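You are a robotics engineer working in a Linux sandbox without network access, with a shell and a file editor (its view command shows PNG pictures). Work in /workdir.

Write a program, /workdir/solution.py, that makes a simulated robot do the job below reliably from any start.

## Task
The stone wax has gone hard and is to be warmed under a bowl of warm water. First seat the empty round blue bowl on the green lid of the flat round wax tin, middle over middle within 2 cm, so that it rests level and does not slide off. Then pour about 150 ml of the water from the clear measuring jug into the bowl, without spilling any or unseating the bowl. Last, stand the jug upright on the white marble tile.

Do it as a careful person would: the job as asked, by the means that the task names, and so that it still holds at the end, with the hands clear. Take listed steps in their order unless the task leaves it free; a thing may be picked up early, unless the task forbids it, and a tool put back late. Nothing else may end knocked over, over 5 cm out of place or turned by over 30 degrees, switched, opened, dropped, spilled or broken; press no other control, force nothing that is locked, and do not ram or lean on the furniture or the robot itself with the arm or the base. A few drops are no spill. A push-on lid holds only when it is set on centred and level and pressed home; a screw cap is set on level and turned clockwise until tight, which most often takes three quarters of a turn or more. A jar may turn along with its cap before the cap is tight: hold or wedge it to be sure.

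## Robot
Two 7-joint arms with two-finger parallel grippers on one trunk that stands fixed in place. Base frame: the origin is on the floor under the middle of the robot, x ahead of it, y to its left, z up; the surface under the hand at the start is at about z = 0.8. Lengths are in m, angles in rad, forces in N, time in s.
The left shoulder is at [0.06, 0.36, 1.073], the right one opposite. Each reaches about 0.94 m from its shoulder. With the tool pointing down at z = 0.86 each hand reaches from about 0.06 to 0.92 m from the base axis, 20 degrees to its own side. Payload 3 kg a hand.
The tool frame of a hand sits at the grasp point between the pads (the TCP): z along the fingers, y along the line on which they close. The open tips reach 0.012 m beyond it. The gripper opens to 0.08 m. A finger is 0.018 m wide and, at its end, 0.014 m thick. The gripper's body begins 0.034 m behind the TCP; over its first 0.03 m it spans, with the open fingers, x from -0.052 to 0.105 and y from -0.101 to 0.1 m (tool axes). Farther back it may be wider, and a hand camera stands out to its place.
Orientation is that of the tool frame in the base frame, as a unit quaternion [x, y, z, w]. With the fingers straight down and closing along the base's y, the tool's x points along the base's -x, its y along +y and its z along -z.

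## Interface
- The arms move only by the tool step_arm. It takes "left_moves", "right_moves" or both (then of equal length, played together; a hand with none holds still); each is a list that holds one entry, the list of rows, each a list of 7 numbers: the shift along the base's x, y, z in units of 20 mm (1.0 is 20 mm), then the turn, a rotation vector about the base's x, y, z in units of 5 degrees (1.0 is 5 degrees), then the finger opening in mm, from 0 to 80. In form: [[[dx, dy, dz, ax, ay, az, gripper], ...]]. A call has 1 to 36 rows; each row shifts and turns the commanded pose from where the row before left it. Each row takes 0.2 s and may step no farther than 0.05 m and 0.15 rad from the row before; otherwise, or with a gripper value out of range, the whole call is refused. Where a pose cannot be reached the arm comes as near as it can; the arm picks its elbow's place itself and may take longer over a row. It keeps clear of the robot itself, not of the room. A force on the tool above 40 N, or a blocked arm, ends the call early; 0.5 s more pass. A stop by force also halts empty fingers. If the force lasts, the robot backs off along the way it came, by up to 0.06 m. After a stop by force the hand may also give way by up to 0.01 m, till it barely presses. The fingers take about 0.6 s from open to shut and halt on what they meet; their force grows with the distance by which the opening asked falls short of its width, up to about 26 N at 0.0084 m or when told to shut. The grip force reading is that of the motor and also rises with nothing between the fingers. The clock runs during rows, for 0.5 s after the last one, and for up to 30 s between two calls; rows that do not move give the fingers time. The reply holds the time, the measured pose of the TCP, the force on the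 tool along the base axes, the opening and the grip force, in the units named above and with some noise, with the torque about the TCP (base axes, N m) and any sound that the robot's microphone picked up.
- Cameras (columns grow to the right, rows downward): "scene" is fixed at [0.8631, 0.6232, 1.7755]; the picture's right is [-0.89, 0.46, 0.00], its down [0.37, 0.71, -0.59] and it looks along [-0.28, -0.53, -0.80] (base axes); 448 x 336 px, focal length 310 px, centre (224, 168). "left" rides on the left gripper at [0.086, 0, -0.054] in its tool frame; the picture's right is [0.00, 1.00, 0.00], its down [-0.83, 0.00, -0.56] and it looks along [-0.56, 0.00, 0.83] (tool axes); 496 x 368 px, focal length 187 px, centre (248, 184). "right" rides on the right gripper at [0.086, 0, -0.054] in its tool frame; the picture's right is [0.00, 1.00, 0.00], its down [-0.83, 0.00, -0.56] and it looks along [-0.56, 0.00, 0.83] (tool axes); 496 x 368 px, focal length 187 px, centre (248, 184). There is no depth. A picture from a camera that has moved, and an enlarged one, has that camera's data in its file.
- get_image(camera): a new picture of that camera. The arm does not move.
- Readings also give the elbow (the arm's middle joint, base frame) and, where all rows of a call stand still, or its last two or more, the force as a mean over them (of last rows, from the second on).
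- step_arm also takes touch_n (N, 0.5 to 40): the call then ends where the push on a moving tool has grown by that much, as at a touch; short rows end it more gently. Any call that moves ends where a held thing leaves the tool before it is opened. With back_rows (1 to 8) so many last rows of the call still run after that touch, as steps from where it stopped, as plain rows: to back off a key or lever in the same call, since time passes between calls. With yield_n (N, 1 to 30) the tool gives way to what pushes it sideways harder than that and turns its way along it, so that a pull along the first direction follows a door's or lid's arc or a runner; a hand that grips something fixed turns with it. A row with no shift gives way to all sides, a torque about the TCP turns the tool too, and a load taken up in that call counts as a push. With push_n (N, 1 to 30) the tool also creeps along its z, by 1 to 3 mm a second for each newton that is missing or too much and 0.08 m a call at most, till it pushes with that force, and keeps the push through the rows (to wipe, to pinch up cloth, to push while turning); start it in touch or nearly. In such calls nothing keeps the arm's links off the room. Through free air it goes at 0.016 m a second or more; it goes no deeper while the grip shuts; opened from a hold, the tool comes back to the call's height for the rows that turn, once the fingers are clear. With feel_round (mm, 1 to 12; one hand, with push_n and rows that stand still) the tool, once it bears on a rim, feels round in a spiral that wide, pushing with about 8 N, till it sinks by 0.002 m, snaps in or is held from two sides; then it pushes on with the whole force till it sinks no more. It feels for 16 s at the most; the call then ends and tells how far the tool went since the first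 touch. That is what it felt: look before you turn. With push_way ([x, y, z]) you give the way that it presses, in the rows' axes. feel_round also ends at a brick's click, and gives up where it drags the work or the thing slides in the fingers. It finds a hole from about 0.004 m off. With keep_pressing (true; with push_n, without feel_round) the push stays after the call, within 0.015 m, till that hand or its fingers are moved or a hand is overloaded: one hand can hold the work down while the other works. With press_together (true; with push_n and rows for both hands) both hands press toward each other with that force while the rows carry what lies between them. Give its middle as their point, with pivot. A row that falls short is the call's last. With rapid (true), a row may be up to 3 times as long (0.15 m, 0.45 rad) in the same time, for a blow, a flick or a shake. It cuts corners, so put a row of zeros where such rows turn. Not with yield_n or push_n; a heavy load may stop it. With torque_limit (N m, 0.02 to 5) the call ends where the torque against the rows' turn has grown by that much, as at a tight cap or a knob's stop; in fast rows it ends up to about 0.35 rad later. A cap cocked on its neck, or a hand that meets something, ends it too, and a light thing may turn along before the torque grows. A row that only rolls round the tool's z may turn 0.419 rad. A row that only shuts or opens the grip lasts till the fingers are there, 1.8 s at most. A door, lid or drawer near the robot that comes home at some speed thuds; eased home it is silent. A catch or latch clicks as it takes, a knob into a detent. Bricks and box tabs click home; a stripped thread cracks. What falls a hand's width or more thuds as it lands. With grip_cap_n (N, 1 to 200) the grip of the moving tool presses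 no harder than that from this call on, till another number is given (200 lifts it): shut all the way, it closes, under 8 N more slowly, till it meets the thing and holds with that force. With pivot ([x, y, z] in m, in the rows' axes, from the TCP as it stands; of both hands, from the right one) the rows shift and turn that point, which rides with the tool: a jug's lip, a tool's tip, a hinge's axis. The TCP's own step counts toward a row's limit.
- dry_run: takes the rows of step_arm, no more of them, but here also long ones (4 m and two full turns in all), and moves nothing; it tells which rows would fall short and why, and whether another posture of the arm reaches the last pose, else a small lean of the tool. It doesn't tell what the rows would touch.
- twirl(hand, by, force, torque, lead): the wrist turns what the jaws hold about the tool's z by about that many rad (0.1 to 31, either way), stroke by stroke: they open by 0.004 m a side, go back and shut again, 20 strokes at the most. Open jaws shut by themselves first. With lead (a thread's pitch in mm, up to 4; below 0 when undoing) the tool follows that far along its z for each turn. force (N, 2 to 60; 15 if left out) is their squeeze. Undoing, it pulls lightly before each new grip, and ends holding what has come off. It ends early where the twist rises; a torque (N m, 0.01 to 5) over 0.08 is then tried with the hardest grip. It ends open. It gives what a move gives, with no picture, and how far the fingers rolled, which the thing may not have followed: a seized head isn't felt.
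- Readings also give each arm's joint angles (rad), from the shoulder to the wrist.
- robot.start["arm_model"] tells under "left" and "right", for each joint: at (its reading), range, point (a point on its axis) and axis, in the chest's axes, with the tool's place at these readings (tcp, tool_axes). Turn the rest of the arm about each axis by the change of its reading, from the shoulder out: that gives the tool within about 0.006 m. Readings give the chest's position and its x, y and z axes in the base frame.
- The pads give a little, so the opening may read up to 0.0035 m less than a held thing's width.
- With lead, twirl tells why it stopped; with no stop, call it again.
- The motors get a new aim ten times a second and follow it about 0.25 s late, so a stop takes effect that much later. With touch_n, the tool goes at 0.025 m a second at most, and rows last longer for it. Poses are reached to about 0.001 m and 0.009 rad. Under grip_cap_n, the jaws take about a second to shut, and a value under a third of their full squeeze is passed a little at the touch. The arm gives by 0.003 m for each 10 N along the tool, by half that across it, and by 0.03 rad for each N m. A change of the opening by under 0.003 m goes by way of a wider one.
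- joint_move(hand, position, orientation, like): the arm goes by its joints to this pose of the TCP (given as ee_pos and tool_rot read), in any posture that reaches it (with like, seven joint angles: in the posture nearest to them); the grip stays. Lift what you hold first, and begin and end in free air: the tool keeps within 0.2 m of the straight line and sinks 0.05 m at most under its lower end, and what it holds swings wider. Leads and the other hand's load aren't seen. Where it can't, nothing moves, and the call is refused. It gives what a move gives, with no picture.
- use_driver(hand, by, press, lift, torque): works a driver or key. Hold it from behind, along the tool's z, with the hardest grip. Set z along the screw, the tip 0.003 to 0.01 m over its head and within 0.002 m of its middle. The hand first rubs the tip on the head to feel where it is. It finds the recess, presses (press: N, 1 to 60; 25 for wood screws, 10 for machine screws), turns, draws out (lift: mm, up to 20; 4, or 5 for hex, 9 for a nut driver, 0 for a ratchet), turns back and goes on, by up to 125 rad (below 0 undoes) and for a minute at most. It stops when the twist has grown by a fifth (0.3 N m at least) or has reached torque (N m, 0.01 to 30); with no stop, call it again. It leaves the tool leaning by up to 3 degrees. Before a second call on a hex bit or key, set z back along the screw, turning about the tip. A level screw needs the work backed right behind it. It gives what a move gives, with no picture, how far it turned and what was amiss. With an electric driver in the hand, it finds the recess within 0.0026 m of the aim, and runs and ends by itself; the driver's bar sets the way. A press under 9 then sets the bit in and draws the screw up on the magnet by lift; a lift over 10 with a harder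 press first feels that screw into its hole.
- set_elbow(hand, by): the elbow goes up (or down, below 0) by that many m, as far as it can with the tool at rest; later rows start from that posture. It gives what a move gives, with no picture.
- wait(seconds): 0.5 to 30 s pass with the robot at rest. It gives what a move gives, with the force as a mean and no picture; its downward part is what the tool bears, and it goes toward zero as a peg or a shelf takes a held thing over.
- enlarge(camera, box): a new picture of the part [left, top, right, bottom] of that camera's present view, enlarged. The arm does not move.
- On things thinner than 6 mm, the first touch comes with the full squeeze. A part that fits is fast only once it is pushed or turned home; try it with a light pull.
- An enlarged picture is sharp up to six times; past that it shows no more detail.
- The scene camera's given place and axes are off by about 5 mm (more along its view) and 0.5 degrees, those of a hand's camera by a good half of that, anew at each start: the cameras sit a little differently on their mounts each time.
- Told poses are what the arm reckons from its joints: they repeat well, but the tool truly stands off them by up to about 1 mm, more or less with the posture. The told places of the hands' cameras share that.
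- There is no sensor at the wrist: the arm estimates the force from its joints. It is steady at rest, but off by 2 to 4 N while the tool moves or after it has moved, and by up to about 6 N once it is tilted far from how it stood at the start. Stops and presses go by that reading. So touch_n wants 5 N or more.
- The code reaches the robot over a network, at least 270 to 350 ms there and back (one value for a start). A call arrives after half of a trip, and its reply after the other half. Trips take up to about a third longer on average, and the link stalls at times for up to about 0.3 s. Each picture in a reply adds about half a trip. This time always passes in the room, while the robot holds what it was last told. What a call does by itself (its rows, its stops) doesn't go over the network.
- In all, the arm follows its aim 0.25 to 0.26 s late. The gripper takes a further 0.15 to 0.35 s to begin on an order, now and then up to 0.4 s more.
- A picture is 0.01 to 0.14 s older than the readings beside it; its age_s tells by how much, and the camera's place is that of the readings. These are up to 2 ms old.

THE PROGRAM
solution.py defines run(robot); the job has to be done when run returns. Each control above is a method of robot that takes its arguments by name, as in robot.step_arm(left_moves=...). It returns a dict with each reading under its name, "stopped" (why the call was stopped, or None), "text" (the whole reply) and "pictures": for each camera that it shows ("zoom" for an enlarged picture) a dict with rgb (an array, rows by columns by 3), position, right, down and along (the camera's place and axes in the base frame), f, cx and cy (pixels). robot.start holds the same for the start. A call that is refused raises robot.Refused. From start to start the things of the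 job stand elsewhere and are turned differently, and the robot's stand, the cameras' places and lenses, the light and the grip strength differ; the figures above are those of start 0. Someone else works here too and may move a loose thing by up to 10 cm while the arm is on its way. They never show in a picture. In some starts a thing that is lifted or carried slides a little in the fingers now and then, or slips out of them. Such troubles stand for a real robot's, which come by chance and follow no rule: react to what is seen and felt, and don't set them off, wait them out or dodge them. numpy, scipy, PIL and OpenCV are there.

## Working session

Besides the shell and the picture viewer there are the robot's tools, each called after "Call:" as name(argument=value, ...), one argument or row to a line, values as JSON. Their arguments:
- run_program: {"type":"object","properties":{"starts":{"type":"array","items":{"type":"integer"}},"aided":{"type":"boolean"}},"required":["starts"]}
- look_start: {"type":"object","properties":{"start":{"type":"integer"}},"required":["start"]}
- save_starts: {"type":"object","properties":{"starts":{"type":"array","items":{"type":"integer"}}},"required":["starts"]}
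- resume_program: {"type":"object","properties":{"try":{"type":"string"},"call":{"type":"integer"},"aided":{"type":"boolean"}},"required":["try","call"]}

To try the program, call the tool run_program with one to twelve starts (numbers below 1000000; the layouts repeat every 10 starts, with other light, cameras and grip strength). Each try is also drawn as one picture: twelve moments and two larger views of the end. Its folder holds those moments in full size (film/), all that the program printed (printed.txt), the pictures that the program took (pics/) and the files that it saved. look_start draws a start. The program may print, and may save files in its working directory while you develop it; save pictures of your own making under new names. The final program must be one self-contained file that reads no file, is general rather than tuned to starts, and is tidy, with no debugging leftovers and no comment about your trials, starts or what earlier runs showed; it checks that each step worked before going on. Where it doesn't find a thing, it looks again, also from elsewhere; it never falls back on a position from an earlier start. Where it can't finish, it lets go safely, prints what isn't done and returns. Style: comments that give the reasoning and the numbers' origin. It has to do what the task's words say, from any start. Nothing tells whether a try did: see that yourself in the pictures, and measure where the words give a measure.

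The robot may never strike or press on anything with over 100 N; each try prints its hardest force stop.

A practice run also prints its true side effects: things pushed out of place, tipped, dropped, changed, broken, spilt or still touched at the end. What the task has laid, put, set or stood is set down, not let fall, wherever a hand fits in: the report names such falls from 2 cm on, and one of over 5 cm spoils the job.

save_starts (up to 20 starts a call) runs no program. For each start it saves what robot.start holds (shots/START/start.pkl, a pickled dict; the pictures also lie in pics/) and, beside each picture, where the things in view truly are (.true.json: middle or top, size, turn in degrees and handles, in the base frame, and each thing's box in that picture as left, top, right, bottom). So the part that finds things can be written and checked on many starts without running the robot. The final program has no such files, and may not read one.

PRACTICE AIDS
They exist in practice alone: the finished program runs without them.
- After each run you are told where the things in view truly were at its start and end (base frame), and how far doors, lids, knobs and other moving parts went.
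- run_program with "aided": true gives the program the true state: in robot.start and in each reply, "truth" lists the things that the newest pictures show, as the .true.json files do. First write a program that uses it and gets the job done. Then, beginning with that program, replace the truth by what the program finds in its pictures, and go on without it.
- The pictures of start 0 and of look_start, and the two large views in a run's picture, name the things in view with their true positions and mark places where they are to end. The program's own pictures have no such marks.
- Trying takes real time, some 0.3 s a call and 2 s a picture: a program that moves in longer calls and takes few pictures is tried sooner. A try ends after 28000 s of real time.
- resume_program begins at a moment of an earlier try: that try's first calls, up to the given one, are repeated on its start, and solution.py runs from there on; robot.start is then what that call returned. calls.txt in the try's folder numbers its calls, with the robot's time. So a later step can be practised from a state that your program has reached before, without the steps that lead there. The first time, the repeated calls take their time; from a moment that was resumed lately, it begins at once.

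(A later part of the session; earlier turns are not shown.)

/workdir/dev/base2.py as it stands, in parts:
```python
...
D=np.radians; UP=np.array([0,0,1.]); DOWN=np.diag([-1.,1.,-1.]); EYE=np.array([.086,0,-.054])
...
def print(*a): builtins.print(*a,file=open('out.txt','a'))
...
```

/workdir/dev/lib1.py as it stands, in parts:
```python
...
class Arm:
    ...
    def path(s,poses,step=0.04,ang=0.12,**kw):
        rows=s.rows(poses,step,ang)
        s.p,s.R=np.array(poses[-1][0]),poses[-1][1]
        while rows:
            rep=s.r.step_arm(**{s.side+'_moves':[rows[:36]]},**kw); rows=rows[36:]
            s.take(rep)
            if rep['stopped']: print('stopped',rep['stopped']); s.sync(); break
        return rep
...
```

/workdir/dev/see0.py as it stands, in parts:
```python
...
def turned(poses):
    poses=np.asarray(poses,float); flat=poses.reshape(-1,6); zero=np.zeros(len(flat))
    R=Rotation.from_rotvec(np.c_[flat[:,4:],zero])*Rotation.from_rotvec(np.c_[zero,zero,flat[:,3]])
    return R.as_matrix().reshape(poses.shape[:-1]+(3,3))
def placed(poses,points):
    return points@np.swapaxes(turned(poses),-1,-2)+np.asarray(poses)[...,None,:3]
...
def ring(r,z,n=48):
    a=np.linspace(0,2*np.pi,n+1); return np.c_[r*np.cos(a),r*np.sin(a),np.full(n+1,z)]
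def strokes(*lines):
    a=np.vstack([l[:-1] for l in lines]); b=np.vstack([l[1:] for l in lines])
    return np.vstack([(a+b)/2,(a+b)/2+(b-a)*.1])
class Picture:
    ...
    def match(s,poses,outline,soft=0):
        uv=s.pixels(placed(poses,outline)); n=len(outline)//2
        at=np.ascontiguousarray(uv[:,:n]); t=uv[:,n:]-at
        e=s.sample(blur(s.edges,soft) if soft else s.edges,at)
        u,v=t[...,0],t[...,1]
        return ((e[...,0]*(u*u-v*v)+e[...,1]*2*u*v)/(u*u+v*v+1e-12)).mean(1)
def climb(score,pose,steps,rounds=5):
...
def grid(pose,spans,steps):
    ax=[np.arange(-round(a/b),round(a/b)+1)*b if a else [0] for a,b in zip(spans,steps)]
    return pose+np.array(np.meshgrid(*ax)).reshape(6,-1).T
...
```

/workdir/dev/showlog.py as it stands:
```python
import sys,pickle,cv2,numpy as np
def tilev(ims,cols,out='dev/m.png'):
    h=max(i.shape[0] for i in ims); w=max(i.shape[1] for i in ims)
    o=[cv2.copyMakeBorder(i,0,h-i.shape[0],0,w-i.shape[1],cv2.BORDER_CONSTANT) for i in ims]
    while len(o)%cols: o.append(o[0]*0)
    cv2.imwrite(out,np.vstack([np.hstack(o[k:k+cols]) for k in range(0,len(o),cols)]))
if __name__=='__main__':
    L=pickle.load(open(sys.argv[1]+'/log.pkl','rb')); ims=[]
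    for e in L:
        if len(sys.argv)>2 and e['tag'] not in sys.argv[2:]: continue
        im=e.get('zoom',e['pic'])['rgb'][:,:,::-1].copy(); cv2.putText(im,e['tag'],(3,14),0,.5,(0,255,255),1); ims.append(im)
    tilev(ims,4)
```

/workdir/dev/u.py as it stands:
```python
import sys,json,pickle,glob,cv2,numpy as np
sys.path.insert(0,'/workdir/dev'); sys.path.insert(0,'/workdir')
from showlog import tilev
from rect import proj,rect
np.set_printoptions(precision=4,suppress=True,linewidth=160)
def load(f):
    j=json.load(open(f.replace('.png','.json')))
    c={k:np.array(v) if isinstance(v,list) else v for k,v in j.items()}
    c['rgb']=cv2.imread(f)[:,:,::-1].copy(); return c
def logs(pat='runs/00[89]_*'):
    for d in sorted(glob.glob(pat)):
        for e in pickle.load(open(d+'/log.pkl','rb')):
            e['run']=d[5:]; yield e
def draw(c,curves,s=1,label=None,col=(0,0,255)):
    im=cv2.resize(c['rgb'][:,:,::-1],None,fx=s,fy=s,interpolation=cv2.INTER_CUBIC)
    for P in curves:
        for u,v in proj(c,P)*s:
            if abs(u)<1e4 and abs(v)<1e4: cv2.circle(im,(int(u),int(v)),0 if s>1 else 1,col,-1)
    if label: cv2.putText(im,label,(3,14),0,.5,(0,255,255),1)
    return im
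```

View /workdir/dev/m.png

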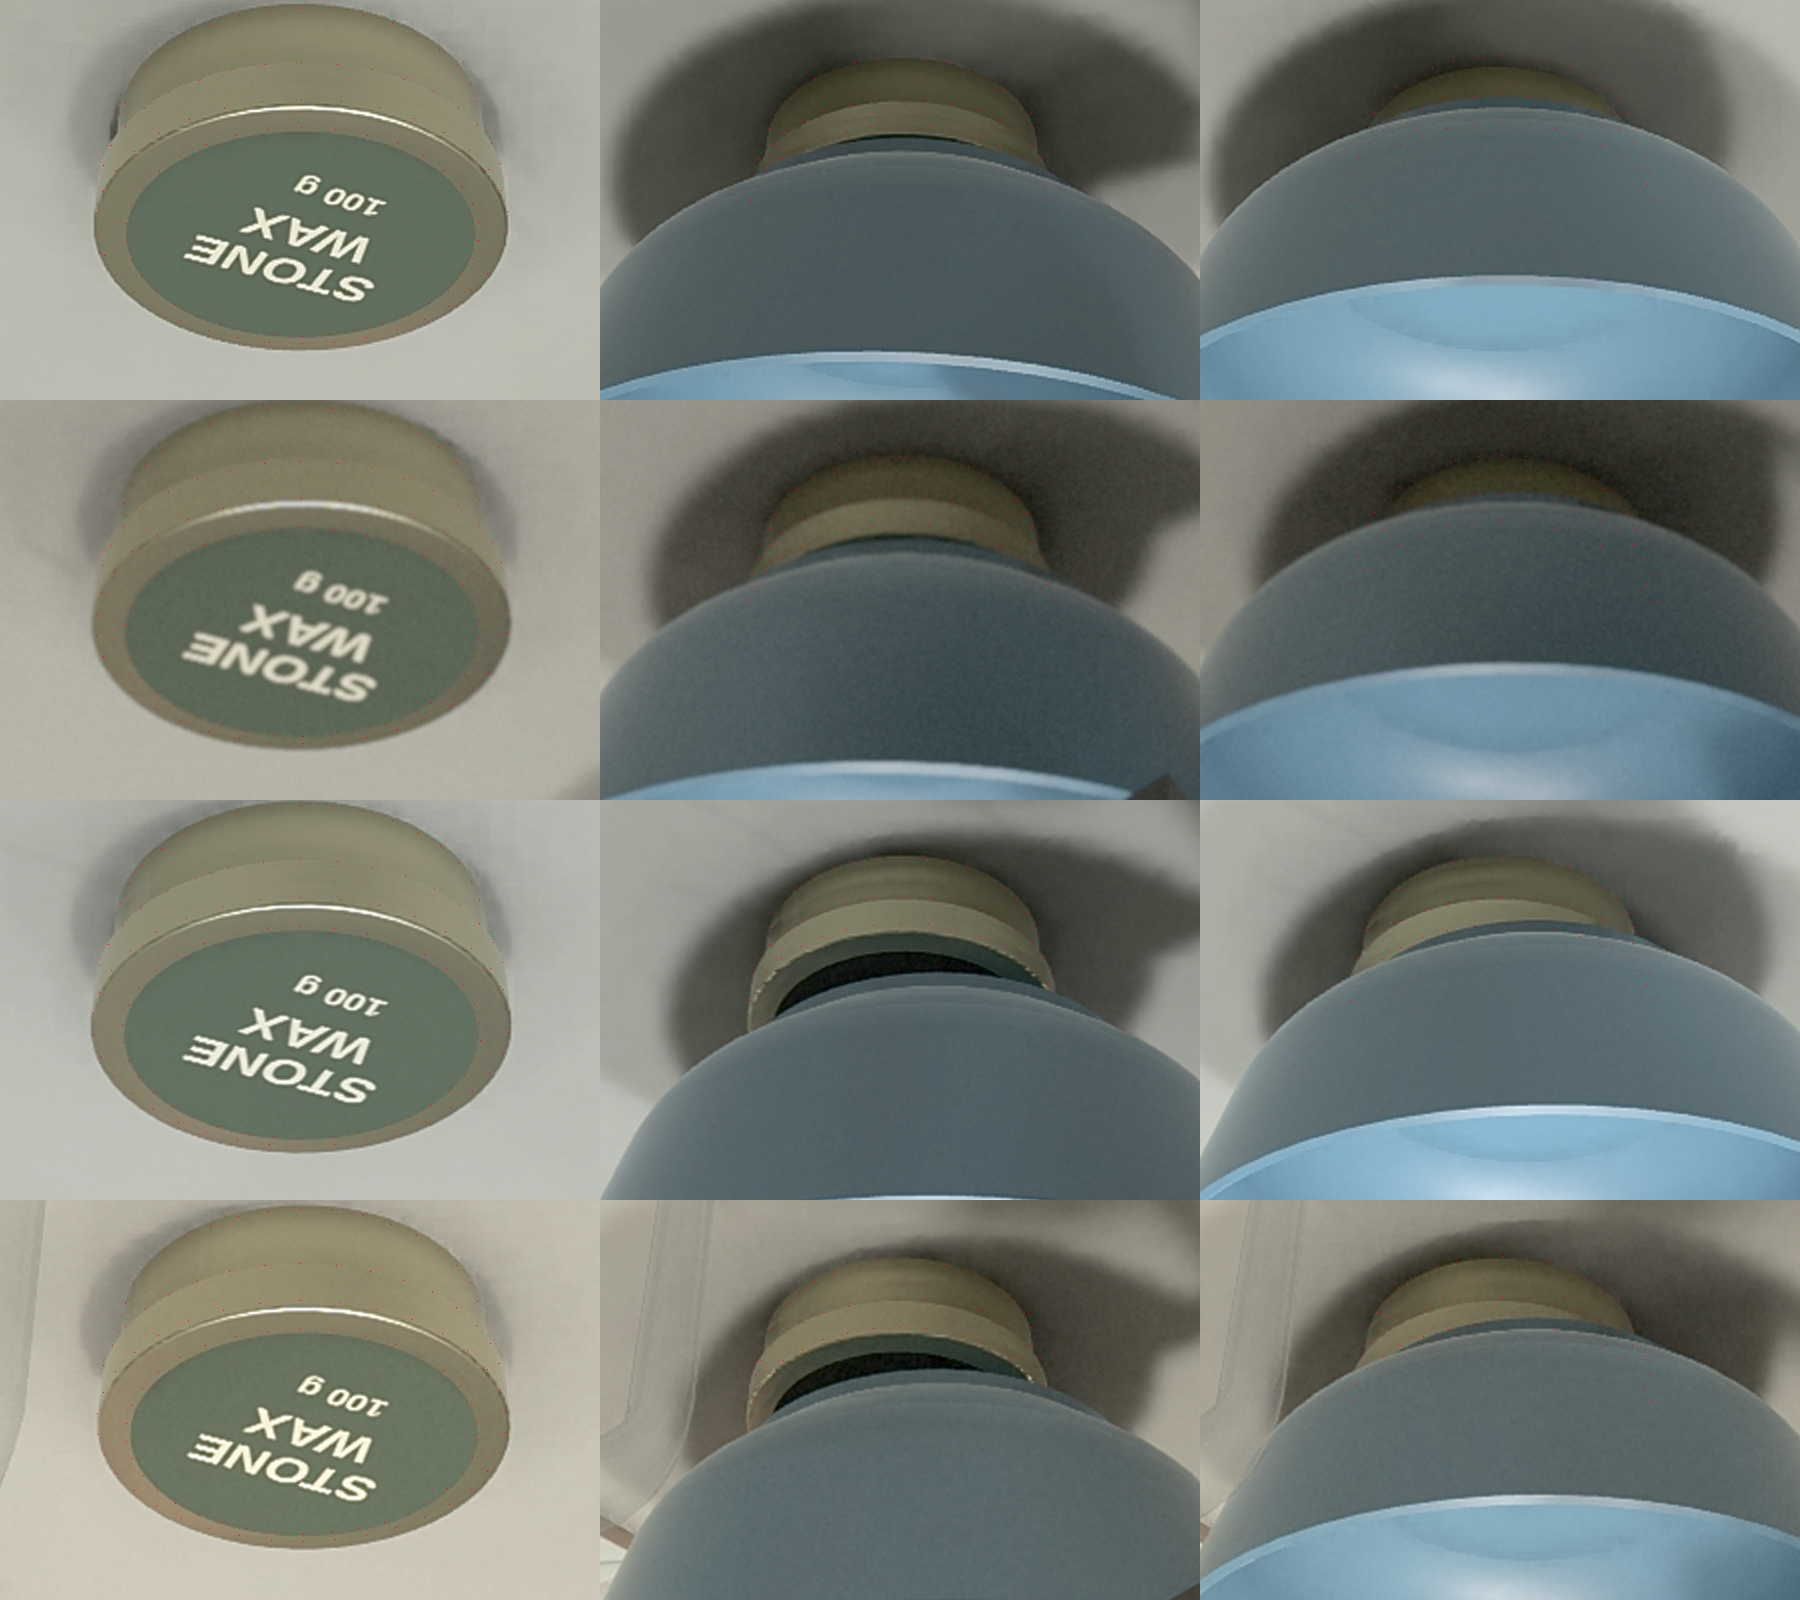

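```bash
cd /workdir; python3 - <<'E'
import sys,time; sys.path.insert(0,'dev')
from u import *; from see0 import *
ims=[]; A={}
for e in pickle.load(open('dev/cal.pkl','rb')):
    if e['tag'] not in('tinunder','seated','bowlpre','bowlheld','bowllift','bowlafter'): continue
    T=e['truth']['water bowl']; c=np.array(T['centre']); P=Picture(e.get('zoom',e['pic']))
    if e['tag'] in('tinunder','bowlheld') and T['foot_top_z'][0]<.81: continue
    p=np.r_[c+[0,0,.0405],0,0,0]
    o=strokes(ring(.0935,0,72)); G=grid(p,[.012,.012,.012,0,0,0],[.002]*6); q=G[P.match(G,o,1.5).argmax()]
    q,s=climb(lambda x:P.match(x,o,1.5),q,[.002,.002,.002,0,.02,.02],2)
    q,s=climb(lambda x:P.match(x,o),q,[.001,.001,.001,0,.01,.01],3)
    m=placed(q,np.array([[0,0,-.0405]]))[0]
    A.setdefault(e['tag'],[]).append([*((m-c)*1000),np.degrees(np.hypot(q[4],q[5]))-T['tilt'],s])
    if e['run'][-2:] in('35','43'): ims.append(draw(e.get('zoom',e['pic']),[placed(q,ring(.0935,0,72))],label=e['tag']))
for k,v in A.items(): v=np.array(v); print(k,v.mean(0).round(2),v.std(0).round(2),abs(v).max(0).round(1),v[:,4].min().round(2))
tilev(ims,4)
E
```

```text
bowlpre [-2.07 -2.41  3.08  0.75  0.93] [0.94 0.87 0.88 0.41 0.02] [4.5 4.  5.  1.7 1. ] 0.9
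bowllift [-0.89  9.22 -1.84  0.62  0.61] [3.76 4.38 0.93 1.33 0.03] [13.5 23.5  3.4  2.3  0.7] 0.56
tinunder [ 4.55 -0.59 -0.98 -0.54  0.73] [5.55 1.1  2.3  0.73 0.12] [16.   2.5  6.5  1.7  0.9] 0.59
bowlheld [ 1.85  7.29 -0.76  0.11  0.6 ] [4.07 2.88 1.25 1.15 0.04] [ 9.3 14.2  3.   2.1  0.7] 0.49
bowlafter [-2.54 -1.09  1.06  1.05  0.87] [1.86 1.13 1.69 0.6  0.11] [5.  3.  4.5 2.4 1. ] 0.59
seated [-4.27 -1.77  2.68  0.28  0.95] [1.24 0.83 0.92 0.16 0.02] [6.  3.4 4.5 0.7 1. ] 0.89
```

View /workdir/dev/m.png

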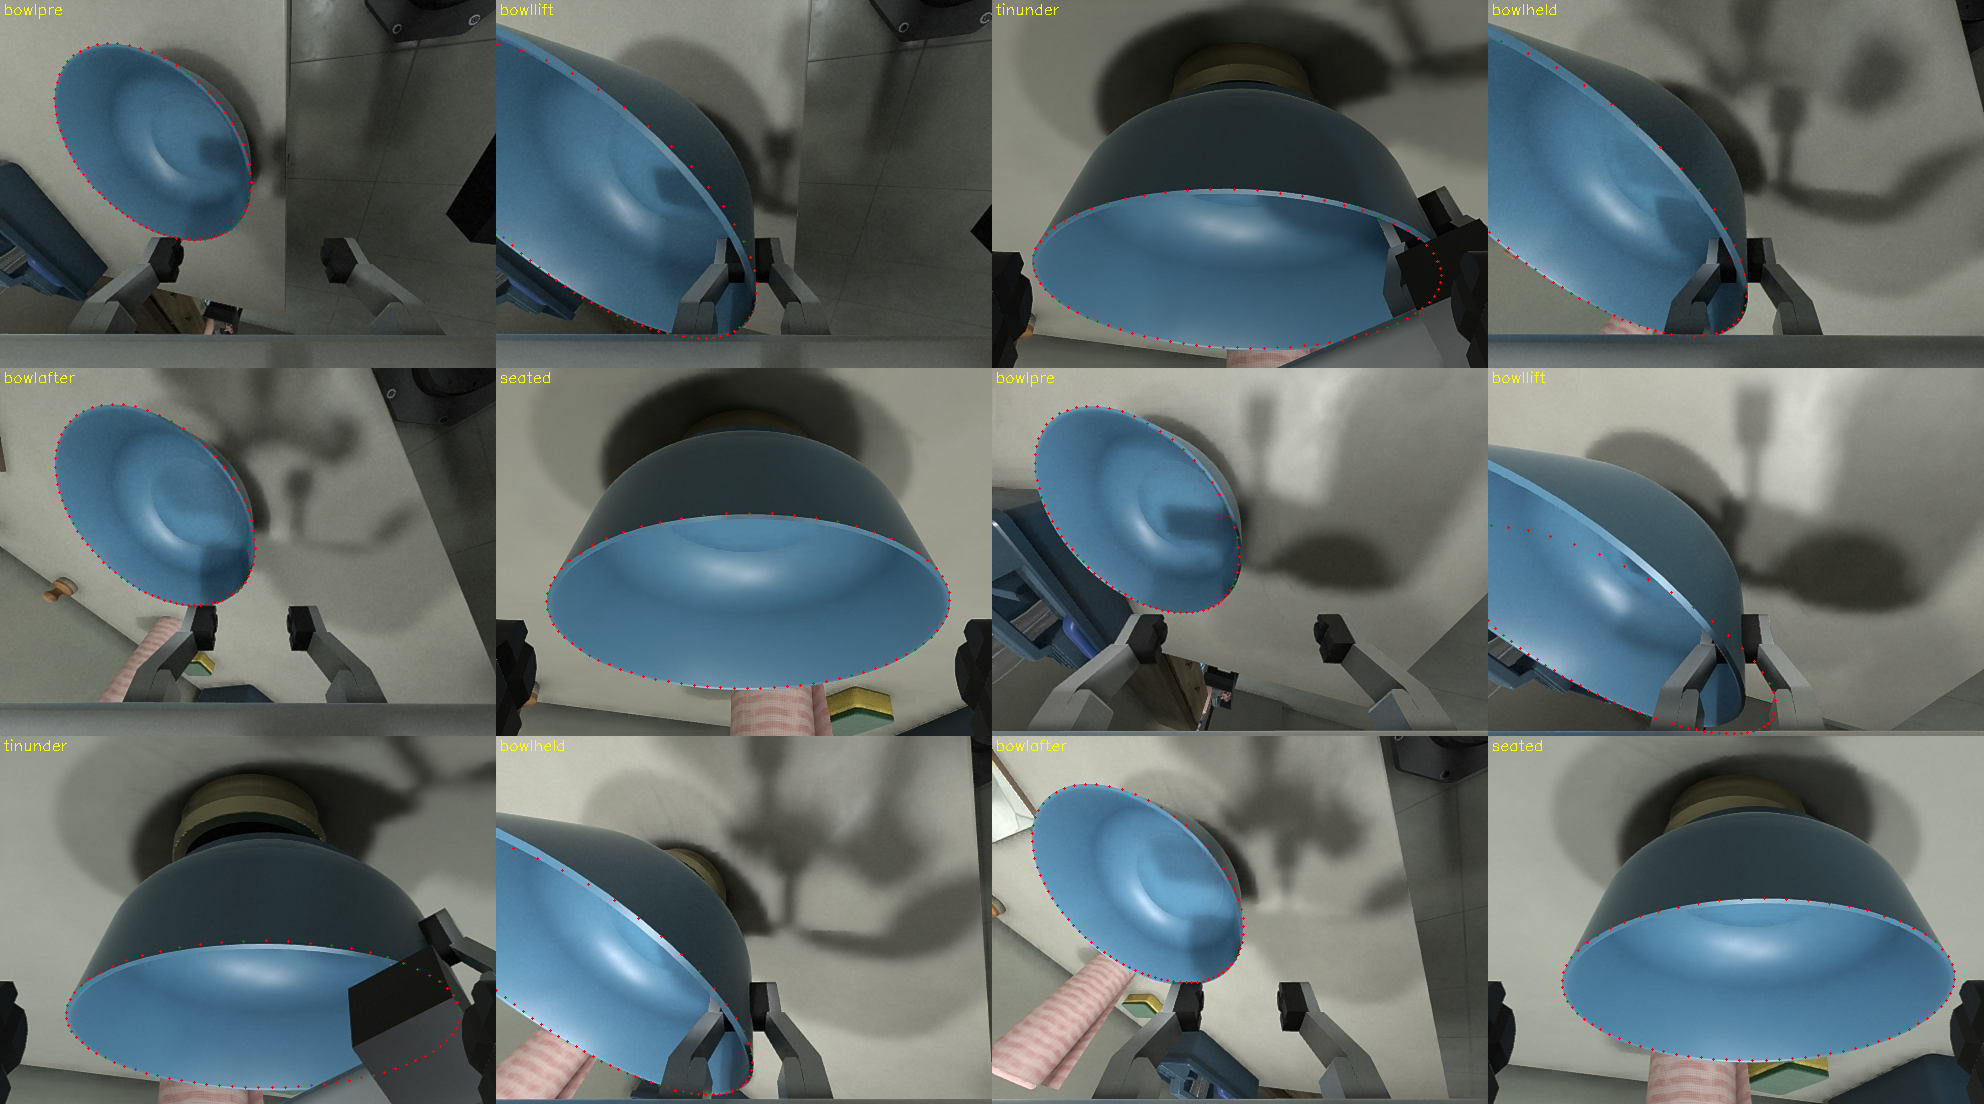

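```bash
cd /workdir; cat >> dev/see0.py <<'E'
def evolve(score,pose,spread,rounds=25):
    rng=np.random.default_rng(0)
    trials=pose+rng.uniform(-1,1,(3000,6))*spread
    for _ in range(rounds):
        marks=score(trials); order=np.argsort(marks)[-60:]; best=trials[order]
        a,b,c=best[rng.integers(60,size=(3,400))]
        trials=np.vstack([best,a+rng.uniform(.1,.8,(400,1))*(b-c)])
    return best[-1],marks[order[-1]]
E
python3 - <<'E'
import sys,time; sys.path.insert(0,'dev')
from u import *; from see0 import *
ims=[]; A={}; prev=None
for e in pickle.load(open('dev/cal.pkl','rb')):
    if e['tag'] not in('tinunder','seated','bowlpre','bowlheld','bowllift','bowlafter'): continue
    T=e['truth']['water bowl']; c=np.array(T['centre']); P=Picture(e.get('zoom',e['pic']))
    if e['tag'] in('tinunder','bowlheld') and T['foot_top_z'][0]<.81: continue
    p=np.r_[c+[0,0,.0405],0,0,0]+[.005,-.005,.005,0,0,0]
    o=strokes(ring(.0948,0,72))
    for tag,Ps in [(e['tag'],[P])]+([('both',[P,prev])] if e['tag']=='bowlheld' else []):
        t=time.time(); q,s=evolve(lambda x:sum(P.match(x,o,1.5)+P.match(x,o) for P in Ps)/len(Ps)/2,p,[.02,.02,.03,0,.1,.1]); t=time.time()-t
        m=placed(q,np.array([[0,0,-.0405]]))[0]
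        A.setdefault(tag,[]).append([*((m-c)*1000),np.degrees(np.hypot(q[4],q[5]))-T['tilt'],s,t])
    prev=P
for k,v in A.items(): v=np.array(v); print(k,v.mean(0).round(2),v.std(0).round(2),abs(v).max(0).round(1),v[:,4].min().round(2))
E
```

```text
bowlpre [-0.43 -1.38  1.52  0.72  0.92  0.2 ] [0.83 0.76 0.87 0.39 0.02 0.01] [2.6 2.6 3.4 1.7 0.9 0.2] 0.88
bowllift [ 1.32  9.76 -2.37  0.75  0.6   0.2 ] [2.19 2.67 0.81 1.22 0.03 0.01] [ 5.4 15.6  3.8  2.4  0.7  0.2] 0.55
tinunder [12.15  1.88 -3.99 -0.37  0.72  0.2 ] [13.5   1.89  5.25  0.77  0.12  0.01] [47.   6.9 18.   1.8  0.9  0.2] 0.61
bowlheld [ 4.79  7.81 -1.63  0.31  0.59  0.2 ] [2.58 2.68 1.16 1.06 0.03 0.01] [ 9.9 13.7  3.3  2.   0.6  0.2] 0.5
both [-0.22  0.68  1.01 -0.08  0.61  0.4 ] [1.69 1.76 1.12 0.31 0.07 0.02] [4.9 5.9 3.5 0.6 0.7 0.4] 0.53
bowlafter [-0.52 -0.89 -0.47  1.07  0.85  0.2 ] [1.8  1.08 1.56 0.55 0.11 0.01] [5.2 2.9 4.  2.3 1.  0.2] 0.58
seated [-1.32  0.05  1.14  0.28  0.93  0.2 ] [1.02 0.76 0.92 0.13 0.03 0.01] [2.6 1.5 2.9 0.7 1.  0.2] 0.86
```

```bash
cd /workdir; cat > dev/t4.py <<'E'
import sys,time; sys.path.insert(0,'dev')
from u import *; from see0 import *
P0='runs/006_start0/pics/'
ims=[]
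for f in ('091_zoom','088_right','068_zoom','073_zoom','078_zoom','083_zoom'):
    c=load(P0+f+'.png'); P=Picture(c); o=strokes(ring(.095,0,72))
    q,s=evolve(lambda x:P.match(x,o,1.5)+P.match(x,o),np.array([.656,.054,.912,0,0,0]),[.01,.01,.01,0,0,0])
    P.eye=P.eye-(q[:3]-[0,0,.081])
    rs=np.arange(.045,.085,.00025); zs=np.arange(0,.035,.00025)
    S=np.array([P.match(np.c_[0*zs,0*zs,zs,0*zs,0*zs,0*zs],strokes(ring(r,0,96))) for r in rs])
    from scipy.ndimage import maximum_filter
    pk=np.argwhere((S==maximum_filter(S,9))&(S>.2)); pk=sorted(pk,key=lambda k:-S[tuple(k)])[:4]
    print(f,q[:3],round(s,2),[(round(rs[i]*1e3,1),round(zs[j]*1e3,1),round(float(S[i,j]),2)) for i,j in pk])
    ims.append(cv2.resize(np.clip(S.T[::-1]*300,0,255).astype(np.uint8),None,fx=3,fy=3))
tilev(ims,3)
for f,p in (('038_right',None),('088_right',None)):
    c=load(P0+f+'.png'); P=Picture(c)
    z=np.array(c['along'])*.8285-np.array(c['down'])*.56; y=np.array(c['right']); x=np.cross(y,z); tcp=P.eye-.086*x+.054*z
    base=tcp-.0755*y+.119*z
    for r in(.0495,.051):
        o=strokes(ring(r,0,72)); q,s=evolve(lambda X:P.match(X,o),np.r_[base+[0,0,.033],0,0,0],[.008,.008,.018,0,0,0]); d=q[:3]-base
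        print(f,r,np.array([d@x,d@y,d[2]])*1e3,s)
E
python3 dev/t4.py | sed 's/np.float64//g'
```

```text
091_zoom [0.6525 0.0556 0.9039] 1.88 [((67.8), (23.2), 0.87), ((55.3), (10.0), 0.72), ((54.8), (20.0), 0.7), ((68.5), (0.0), 0.63)]
088_right [0.6577 0.0548 0.91  ] 1.41 [((69.5), (19.0), 0.85), ((68.5), (4.5), 0.63), ((56.8), (12.5), 0.6), ((81.3), (33.0), 0.45)]
068_zoom [0.6627 0.0524 0.9004] 1.74 [((61.5), (2.8), 0.58), ((56.0), (9.5), 0.4), ((54.5), (12.0), 0.4), ((80.3), (26.8), 0.39)]
073_zoom [0.6606 0.0546 0.9028] 1.71 [((64.3), (7.5), 0.6), ((45.0), (29.2), 0.48), ((56.0), (18.0), 0.44), ((59.8), (14.5), 0.43)]
078_zoom [0.6598 0.0556 0.9044] 1.74 [((67.0), (9.8), 0.65), ((48.0), (32.2), 0.51), ((59.3), (20.2), 0.45), ((84.0), (34.2), 0.43)]
083_zoom [0.6598 0.0563 0.9048] 1.75 [((68.3), (12.8), 0.67), ((46.5), (32.8), 0.52), ((56.0), (28.5), 0.41), ((52.8), (30.8), 0.41)]
038_right 0.0495 [-1.9475  1.8502 44.4926] 0.7181775
038_right 0.051 [-4.6114 -0.3806 40.6044] 0.71817887
088_right 0.0495 [-1.6849  2.1538 24.0494] 0.8536458
088_right 0.051 [-4.3102 -0.1262 19.4755] 0.8536078
```

```bash
cd /workdir; python3 - <<'E'
import sys; sys.path.insert(0,'dev')
from u import *
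S=pickle.load(open('shots/0/start.pkl','rb'))
m=S['arm_model']['right']; print(m if not isinstance(m,dict) else json.dumps(m,default=lambda x:np.round(x,4).tolist())[:1500])
for s in range(10):
    T={}
    for f in glob.glob(f'shots/{s}/pics/*.true.json'):
        j=json.load(open(f)); j=j['things'] if isinstance(j,dict) else j
        T.update({x['name']:x for x in j})
    print(s,*[(n.split()[-1],T[n]['centre'][:2]) for n in('water bowl','wax tin lid','measuring jug','marble floor tile','started roll of wipes') if n in T],T['measuring jug']['yaw'],T.get('wipe on the roll',{}).get('corners',[0,0,0])[2])
E
```

```text
{"at": [0.13945, 0.09111, 0.07924, 1.60518, -0.00768, 1.44513, 0.21869], "range": [[-2.86234, 2.86234], [-1.72788, 1.72788], [-2.86234, 2.86234], [0.10472, 3.03687], [-2.86234, 2.86234], [-0.57596, 3.12414], [-3.64774, 2.07694]], "point": [[0.06, -0.36, 0.0], [0.06, -0.36, 0.0], [0.0885, -0.356, 0.3147], [0.1687, -0.3382, 0.3072], [0.5507, -0.2536, 0.3411], [0.5507, -0.2536, 0.3411], [0.6367, -0.2345, 0.2342]], "axis": [[0.0, 0.0, 1.0], [-0.1389, 0.9903, 0.0], [0.0901, 0.0126, 0.9959], [-0.2166, 0.9762, 0.0072], [0.9684, 0.2158, -0.1248], [-0.2176, 0.976, -0.0004], [0.0006, -0.0003, -1.0]], "slides": [false, false, false, false, false, false, false], "tcp": [0.6367, -0.2345, 0.1342], "tool_axes": [[-1.0, -0.0006, -0.0006], [-0.0006, 1.0, -0.0003], [0.0006, -0.0003, -1.0]]}
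0 ('bowl', [0.681, 0.431]) ('lid', [0.653, 0.05]) ('jug', [0.617, -0.45]) ('tile', [0.821, -0.174]) -19.0 0
1 ('bowl', [0.656, 0.454]) ('lid', [0.65, 0.124]) ('jug', [0.515, -0.345]) ('tile', [0.825, -0.367]) -42.0 0
2 ('bowl', [0.751, 0.366]) ('lid', [0.707, 0.0]) ('jug', [0.616, -0.327]) ('tile', [0.89, -0.389]) -81.0 0
3 ('bowl', [0.828, 0.35]) ('lid', [0.7, -0.048]) ('jug', [0.565, -0.452]) ('tile', [0.928, -0.322]) -28.0 0
4 ('bowl', [0.841, 0.284]) ('lid', [0.706, 0.0]) ('jug', [0.65, -0.297]) ('tile', [0.899, -0.223]) 6.0 0
5 ('bowl', [0.551, 0.305]) ('lid', [0.65, -0.131]) ('jug', [0.512, -0.534]) ('tile', [0.845, -0.502]) ('wipes', [0.97, 0.05]) -152.0 [0.929, 0.063, 0.802]
6 ('bowl', [0.693, 0.369]) ('lid', [0.732, 0.0]) ('jug', [0.605, -0.484]) ('tile', [0.936, -0.199]) -71.0 0
7 ('bowl', [0.721, 0.274]) ('lid', [0.655, 0.05]) ('jug', [0.642, -0.346]) ('tile', [0.902, -0.287]) 19.0 0
8 ('bowl', [0.707, 0.17]) ('lid', [0.715, -0.05]) ('jug', [0.56, -0.255]) ('tile', [0.804, -0.444]) 108.0 [0.929, 0.014, 0.802]
9 ('bowl', [0.79, 0.457]) ('lid', [0.695, 0.0]) ('jug', [0.611, -0.17]) ('tile', [0.887, -0.172]) 95.0 0
```

```bash
cd /workdir; cat > dev/reach.py <<'E'
import sys; sys.path.insert(0,'dev')
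from u import *; from see0 import *
UP=np.array([0,0,1.])
def heading(a): return np.array([np.cos(a),np.sin(a),0.])
def need(tcp,hz,sh=np.array([.06,-.36,1.073])):
    d=tcp+.207*hz-sh; a=d@hz; r=np.linalg.norm(d-a*hz); return np.hypot(a,r-.088)
def pour(tin,al,th,side):
    d=np.interp(th,[0,D(50)],[.105,.035]); h=np.interp(th,[0,D(50),D(70)],[.078,.055,.035])
    p=np.r_[0,0,0,al,(np.cross(UP,heading(al))*th)[:2]]
    p[:3]=np.r_[tin,.912+h]-heading(al)*d-turned(p)@[.071,0,.145]
    e=heading(np.pi+side*D(28)); return need(placed(p,e*.0565+UP*.114)[0],turned(p)@(UP+e*.056))
for tin in [(.65,.124),(.732,0),(.655,.05),(.65,-.131)]:
    print(tin)
    for al in range(90,285,15): print(al,[np.round([pour(tin,D(al),D(th),s) for th in(0,15,30,45,58,68)],2) for s in(1,-1)])
E
python3 dev/reach.py | sed 's/array//g'
```

```text
(0.65, 0.124)
90 [([0.59, 0.62, 0.67, 0.72, 0.75, 0.78]), ([0.53, 0.57, 0.61, 0.67, 0.71, 0.73])]
105 [([0.65, 0.67, 0.69, 0.72, 0.74, 0.75]), ([0.59, 0.6 , 0.63, 0.66, 0.68, 0.7 ])]
120 [([0.71, 0.71, 0.71, 0.72, 0.72, 0.73]), ([0.65, 0.64, 0.65, 0.65, 0.66, 0.67])]
135 [([0.77, 0.75, 0.73, 0.72, 0.71, 0.71]), ([0.71, 0.69, 0.67, 0.65, 0.65, 0.64])]
150 [([0.82, 0.78, 0.75, 0.72, 0.7 , 0.69]), ([0.77, 0.73, 0.69, 0.66, 0.64, 0.63])]
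165 [([0.86, 0.81, 0.76, 0.72, 0.69, 0.67]), ([0.82, 0.77, 0.72, 0.67, 0.64, 0.62])]
180 [([0.89, 0.83, 0.78, 0.72, 0.68, 0.66]), ([0.86, 0.8 , 0.74, 0.68, 0.64, 0.62])]
195 [([0.91, 0.85, 0.78, 0.72, 0.68, 0.65]), ([0.89, 0.83, 0.76, 0.69, 0.65, 0.63])]
210 [([0.92, 0.85, 0.78, 0.72, 0.67, 0.65]), ([0.91, 0.84, 0.77, 0.71, 0.66, 0.64])]
225 [([0.91, 0.84, 0.78, 0.71, 0.67, 0.65]), ([0.92, 0.85, 0.78, 0.71, 0.67, 0.65])]
240 [([0.9 , 0.83, 0.76, 0.7 , 0.66, 0.63]), ([0.91, 0.85, 0.78, 0.72, 0.68, 0.65])]
255 [([0.87, 0.81, 0.74, 0.69, 0.65, 0.62]), ([0.9 , 0.84, 0.78, 0.72, 0.68, 0.66])]
270 [([0.83, 0.78, 0.72, 0.67, 0.64, 0.62]), ([0.87, 0.82, 0.77, 0.72, 0.69, 0.67])]
(0.732, 0)
90 [([0.63, 0.65, 0.68, 0.72, 0.74, 0.76]), ([0.57, 0.59, 0.62, 0.66, 0.69, 0.71])]
105 [([0.7 , 0.7 , 0.7 , 0.72, 0.73, 0.73]), ([0.63, 0.63, 0.64, 0.65, 0.66, 0.67])]
120 [([0.75, 0.74, 0.72, 0.72, 0.71, 0.71]), ([0.69, 0.67, 0.66, 0.65, 0.65, 0.65])]
135 [([0.81, 0.77, 0.74, 0.72, 0.7 , 0.69]), ([0.75, 0.72, 0.68, 0.66, 0.64, 0.63])]
150 [([0.85, 0.8 , 0.76, 0.72, 0.69, 0.67]), ([0.8 , 0.76, 0.71, 0.67, 0.64, 0.62])]
165 [([0.88, 0.83, 0.77, 0.72, 0.68, 0.66]), ([0.85, 0.79, 0.73, 0.68, 0.64, 0.62])]
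180 [([0.91, 0.84, 0.78, 0.72, 0.68, 0.65]), ([0.88, 0.82, 0.75, 0.69, 0.65, 0.63])]
195 [([0.92, 0.85, 0.78, 0.72, 0.67, 0.65]), ([0.91, 0.84, 0.77, 0.7 , 0.66, 0.64])]
210 [([0.92, 0.85, 0.78, 0.71, 0.67, 0.65]), ([0.92, 0.85, 0.78, 0.71, 0.67, 0.65])]
225 [([0.9 , 0.83, 0.77, 0.7 , 0.66, 0.64]), ([0.92, 0.85, 0.78, 0.72, 0.67, 0.65])]
240 [([0.88, 0.81, 0.75, 0.69, 0.65, 0.63]), ([0.9 , 0.84, 0.78, 0.72, 0.68, 0.66])]
255 [([0.84, 0.78, 0.73, 0.67, 0.64, 0.62]), ([0.88, 0.82, 0.77, 0.72, 0.68, 0.66])]
270 [([0.79, 0.75, 0.7 , 0.66, 0.64, 0.62]), ([0.84, 0.8 , 0.76, 0.72, 0.69, 0.68])]
(0.655, 0.05)
90 [([0.57, 0.6 , 0.63, 0.68, 0.71, 0.73]), ([0.51, 0.54, 0.58, 0.62, 0.66, 0.68])]
105 [([0.63, 0.64, 0.65, 0.68, 0.69, 0.71]), ([0.57, 0.58, 0.59, 0.62, 0.63, 0.65])]
120 [([0.69, 0.68, 0.68, 0.68, 0.68, 0.68]), ([0.63, 0.62, 0.61, 0.61, 0.62, 0.62])]
135 [([0.75, 0.72, 0.7 , 0.68, 0.67, 0.66]), ([0.69, 0.66, 0.64, 0.61, 0.6 , 0.6 ])]
150 [([0.79, 0.75, 0.71, 0.68, 0.65, 0.64]), ([0.74, 0.7 , 0.66, 0.62, 0.6 , 0.58])]
165 [([0.83, 0.78, 0.73, 0.68, 0.65, 0.63]), ([0.79, 0.74, 0.68, 0.63, 0.6 , 0.58])]
180 [([0.86, 0.8 , 0.74, 0.68, 0.64, 0.62]), ([0.83, 0.77, 0.71, 0.65, 0.61, 0.58])]
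195 [([0.87, 0.81, 0.74, 0.68, 0.64, 0.61]), ([0.86, 0.79, 0.72, 0.66, 0.62, 0.6 ])]
210 [([0.88, 0.81, 0.74, 0.67, 0.63, 0.61]), ([0.87, 0.81, 0.74, 0.67, 0.63, 0.61])]
225 [([0.87, 0.8 , 0.73, 0.66, 0.62, 0.6 ]), ([0.88, 0.81, 0.74, 0.68, 0.63, 0.61])]
240 [([0.85, 0.78, 0.72, 0.65, 0.61, 0.59]), ([0.87, 0.81, 0.74, 0.68, 0.64, 0.61])]
255 [([0.82, 0.76, 0.7 , 0.64, 0.6 , 0.58]), ([0.85, 0.79, 0.73, 0.68, 0.64, 0.62])]
270 [([0.77, 0.72, 0.68, 0.63, 0.6 , 0.58]), ([0.82, 0.77, 0.72, 0.68, 0.65, 0.63])]
(0.65, -0.131)
90 [([0.54, 0.55, 0.57, 0.59, 0.61, 0.62]), ([0.48, 0.49, 0.5 , 0.53, 0.55, 0.56])]
105 [([0.6 , 0.59, 0.59, 0.59, 0.59, 0.6 ]), ([0.54, 0.53, 0.52, 0.52, 0.53, 0.53])]
120 [([0.66, 0.63, 0.61, 0.59, 0.58, 0.57]), ([0.6 , 0.57, 0.55, 0.53, 0.51, 0.51])]
135 [([0.7 , 0.66, 0.62, 0.59, 0.57, 0.55]), ([0.65, 0.61, 0.57, 0.53, 0.51, 0.49])]
150 [([0.74, 0.69, 0.64, 0.59, 0.56, 0.54]), ([0.7 , 0.65, 0.59, 0.54, 0.51, 0.49])]
165 [([0.77, 0.71, 0.65, 0.59, 0.55, 0.53]), ([0.74, 0.68, 0.62, 0.56, 0.52, 0.49])]
180 [([0.78, 0.72, 0.65, 0.59, 0.55, 0.52]), ([0.77, 0.7 , 0.63, 0.57, 0.53, 0.5 ])]
195 [([0.79, 0.72, 0.65, 0.58, 0.54, 0.52]), ([0.78, 0.72, 0.65, 0.58, 0.54, 0.52])]
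210 [([0.78, 0.71, 0.64, 0.58, 0.53, 0.51]), ([0.79, 0.72, 0.65, 0.59, 0.54, 0.52])]
225 [([0.76, 0.7 , 0.63, 0.57, 0.52, 0.5 ]), ([0.78, 0.72, 0.65, 0.59, 0.55, 0.52])]
240 [([0.73, 0.67, 0.61, 0.55, 0.51, 0.49]), ([0.76, 0.71, 0.65, 0.59, 0.55, 0.53])]
255 [([0.69, 0.64, 0.59, 0.54, 0.51, 0.49]), ([0.74, 0.69, 0.64, 0.59, 0.56, 0.54])]
270 [([0.65, 0.6 , 0.57, 0.53, 0.51, 0.5 ]), ([0.7 , 0.66, 0.62, 0.59, 0.57, 0.56])]
```

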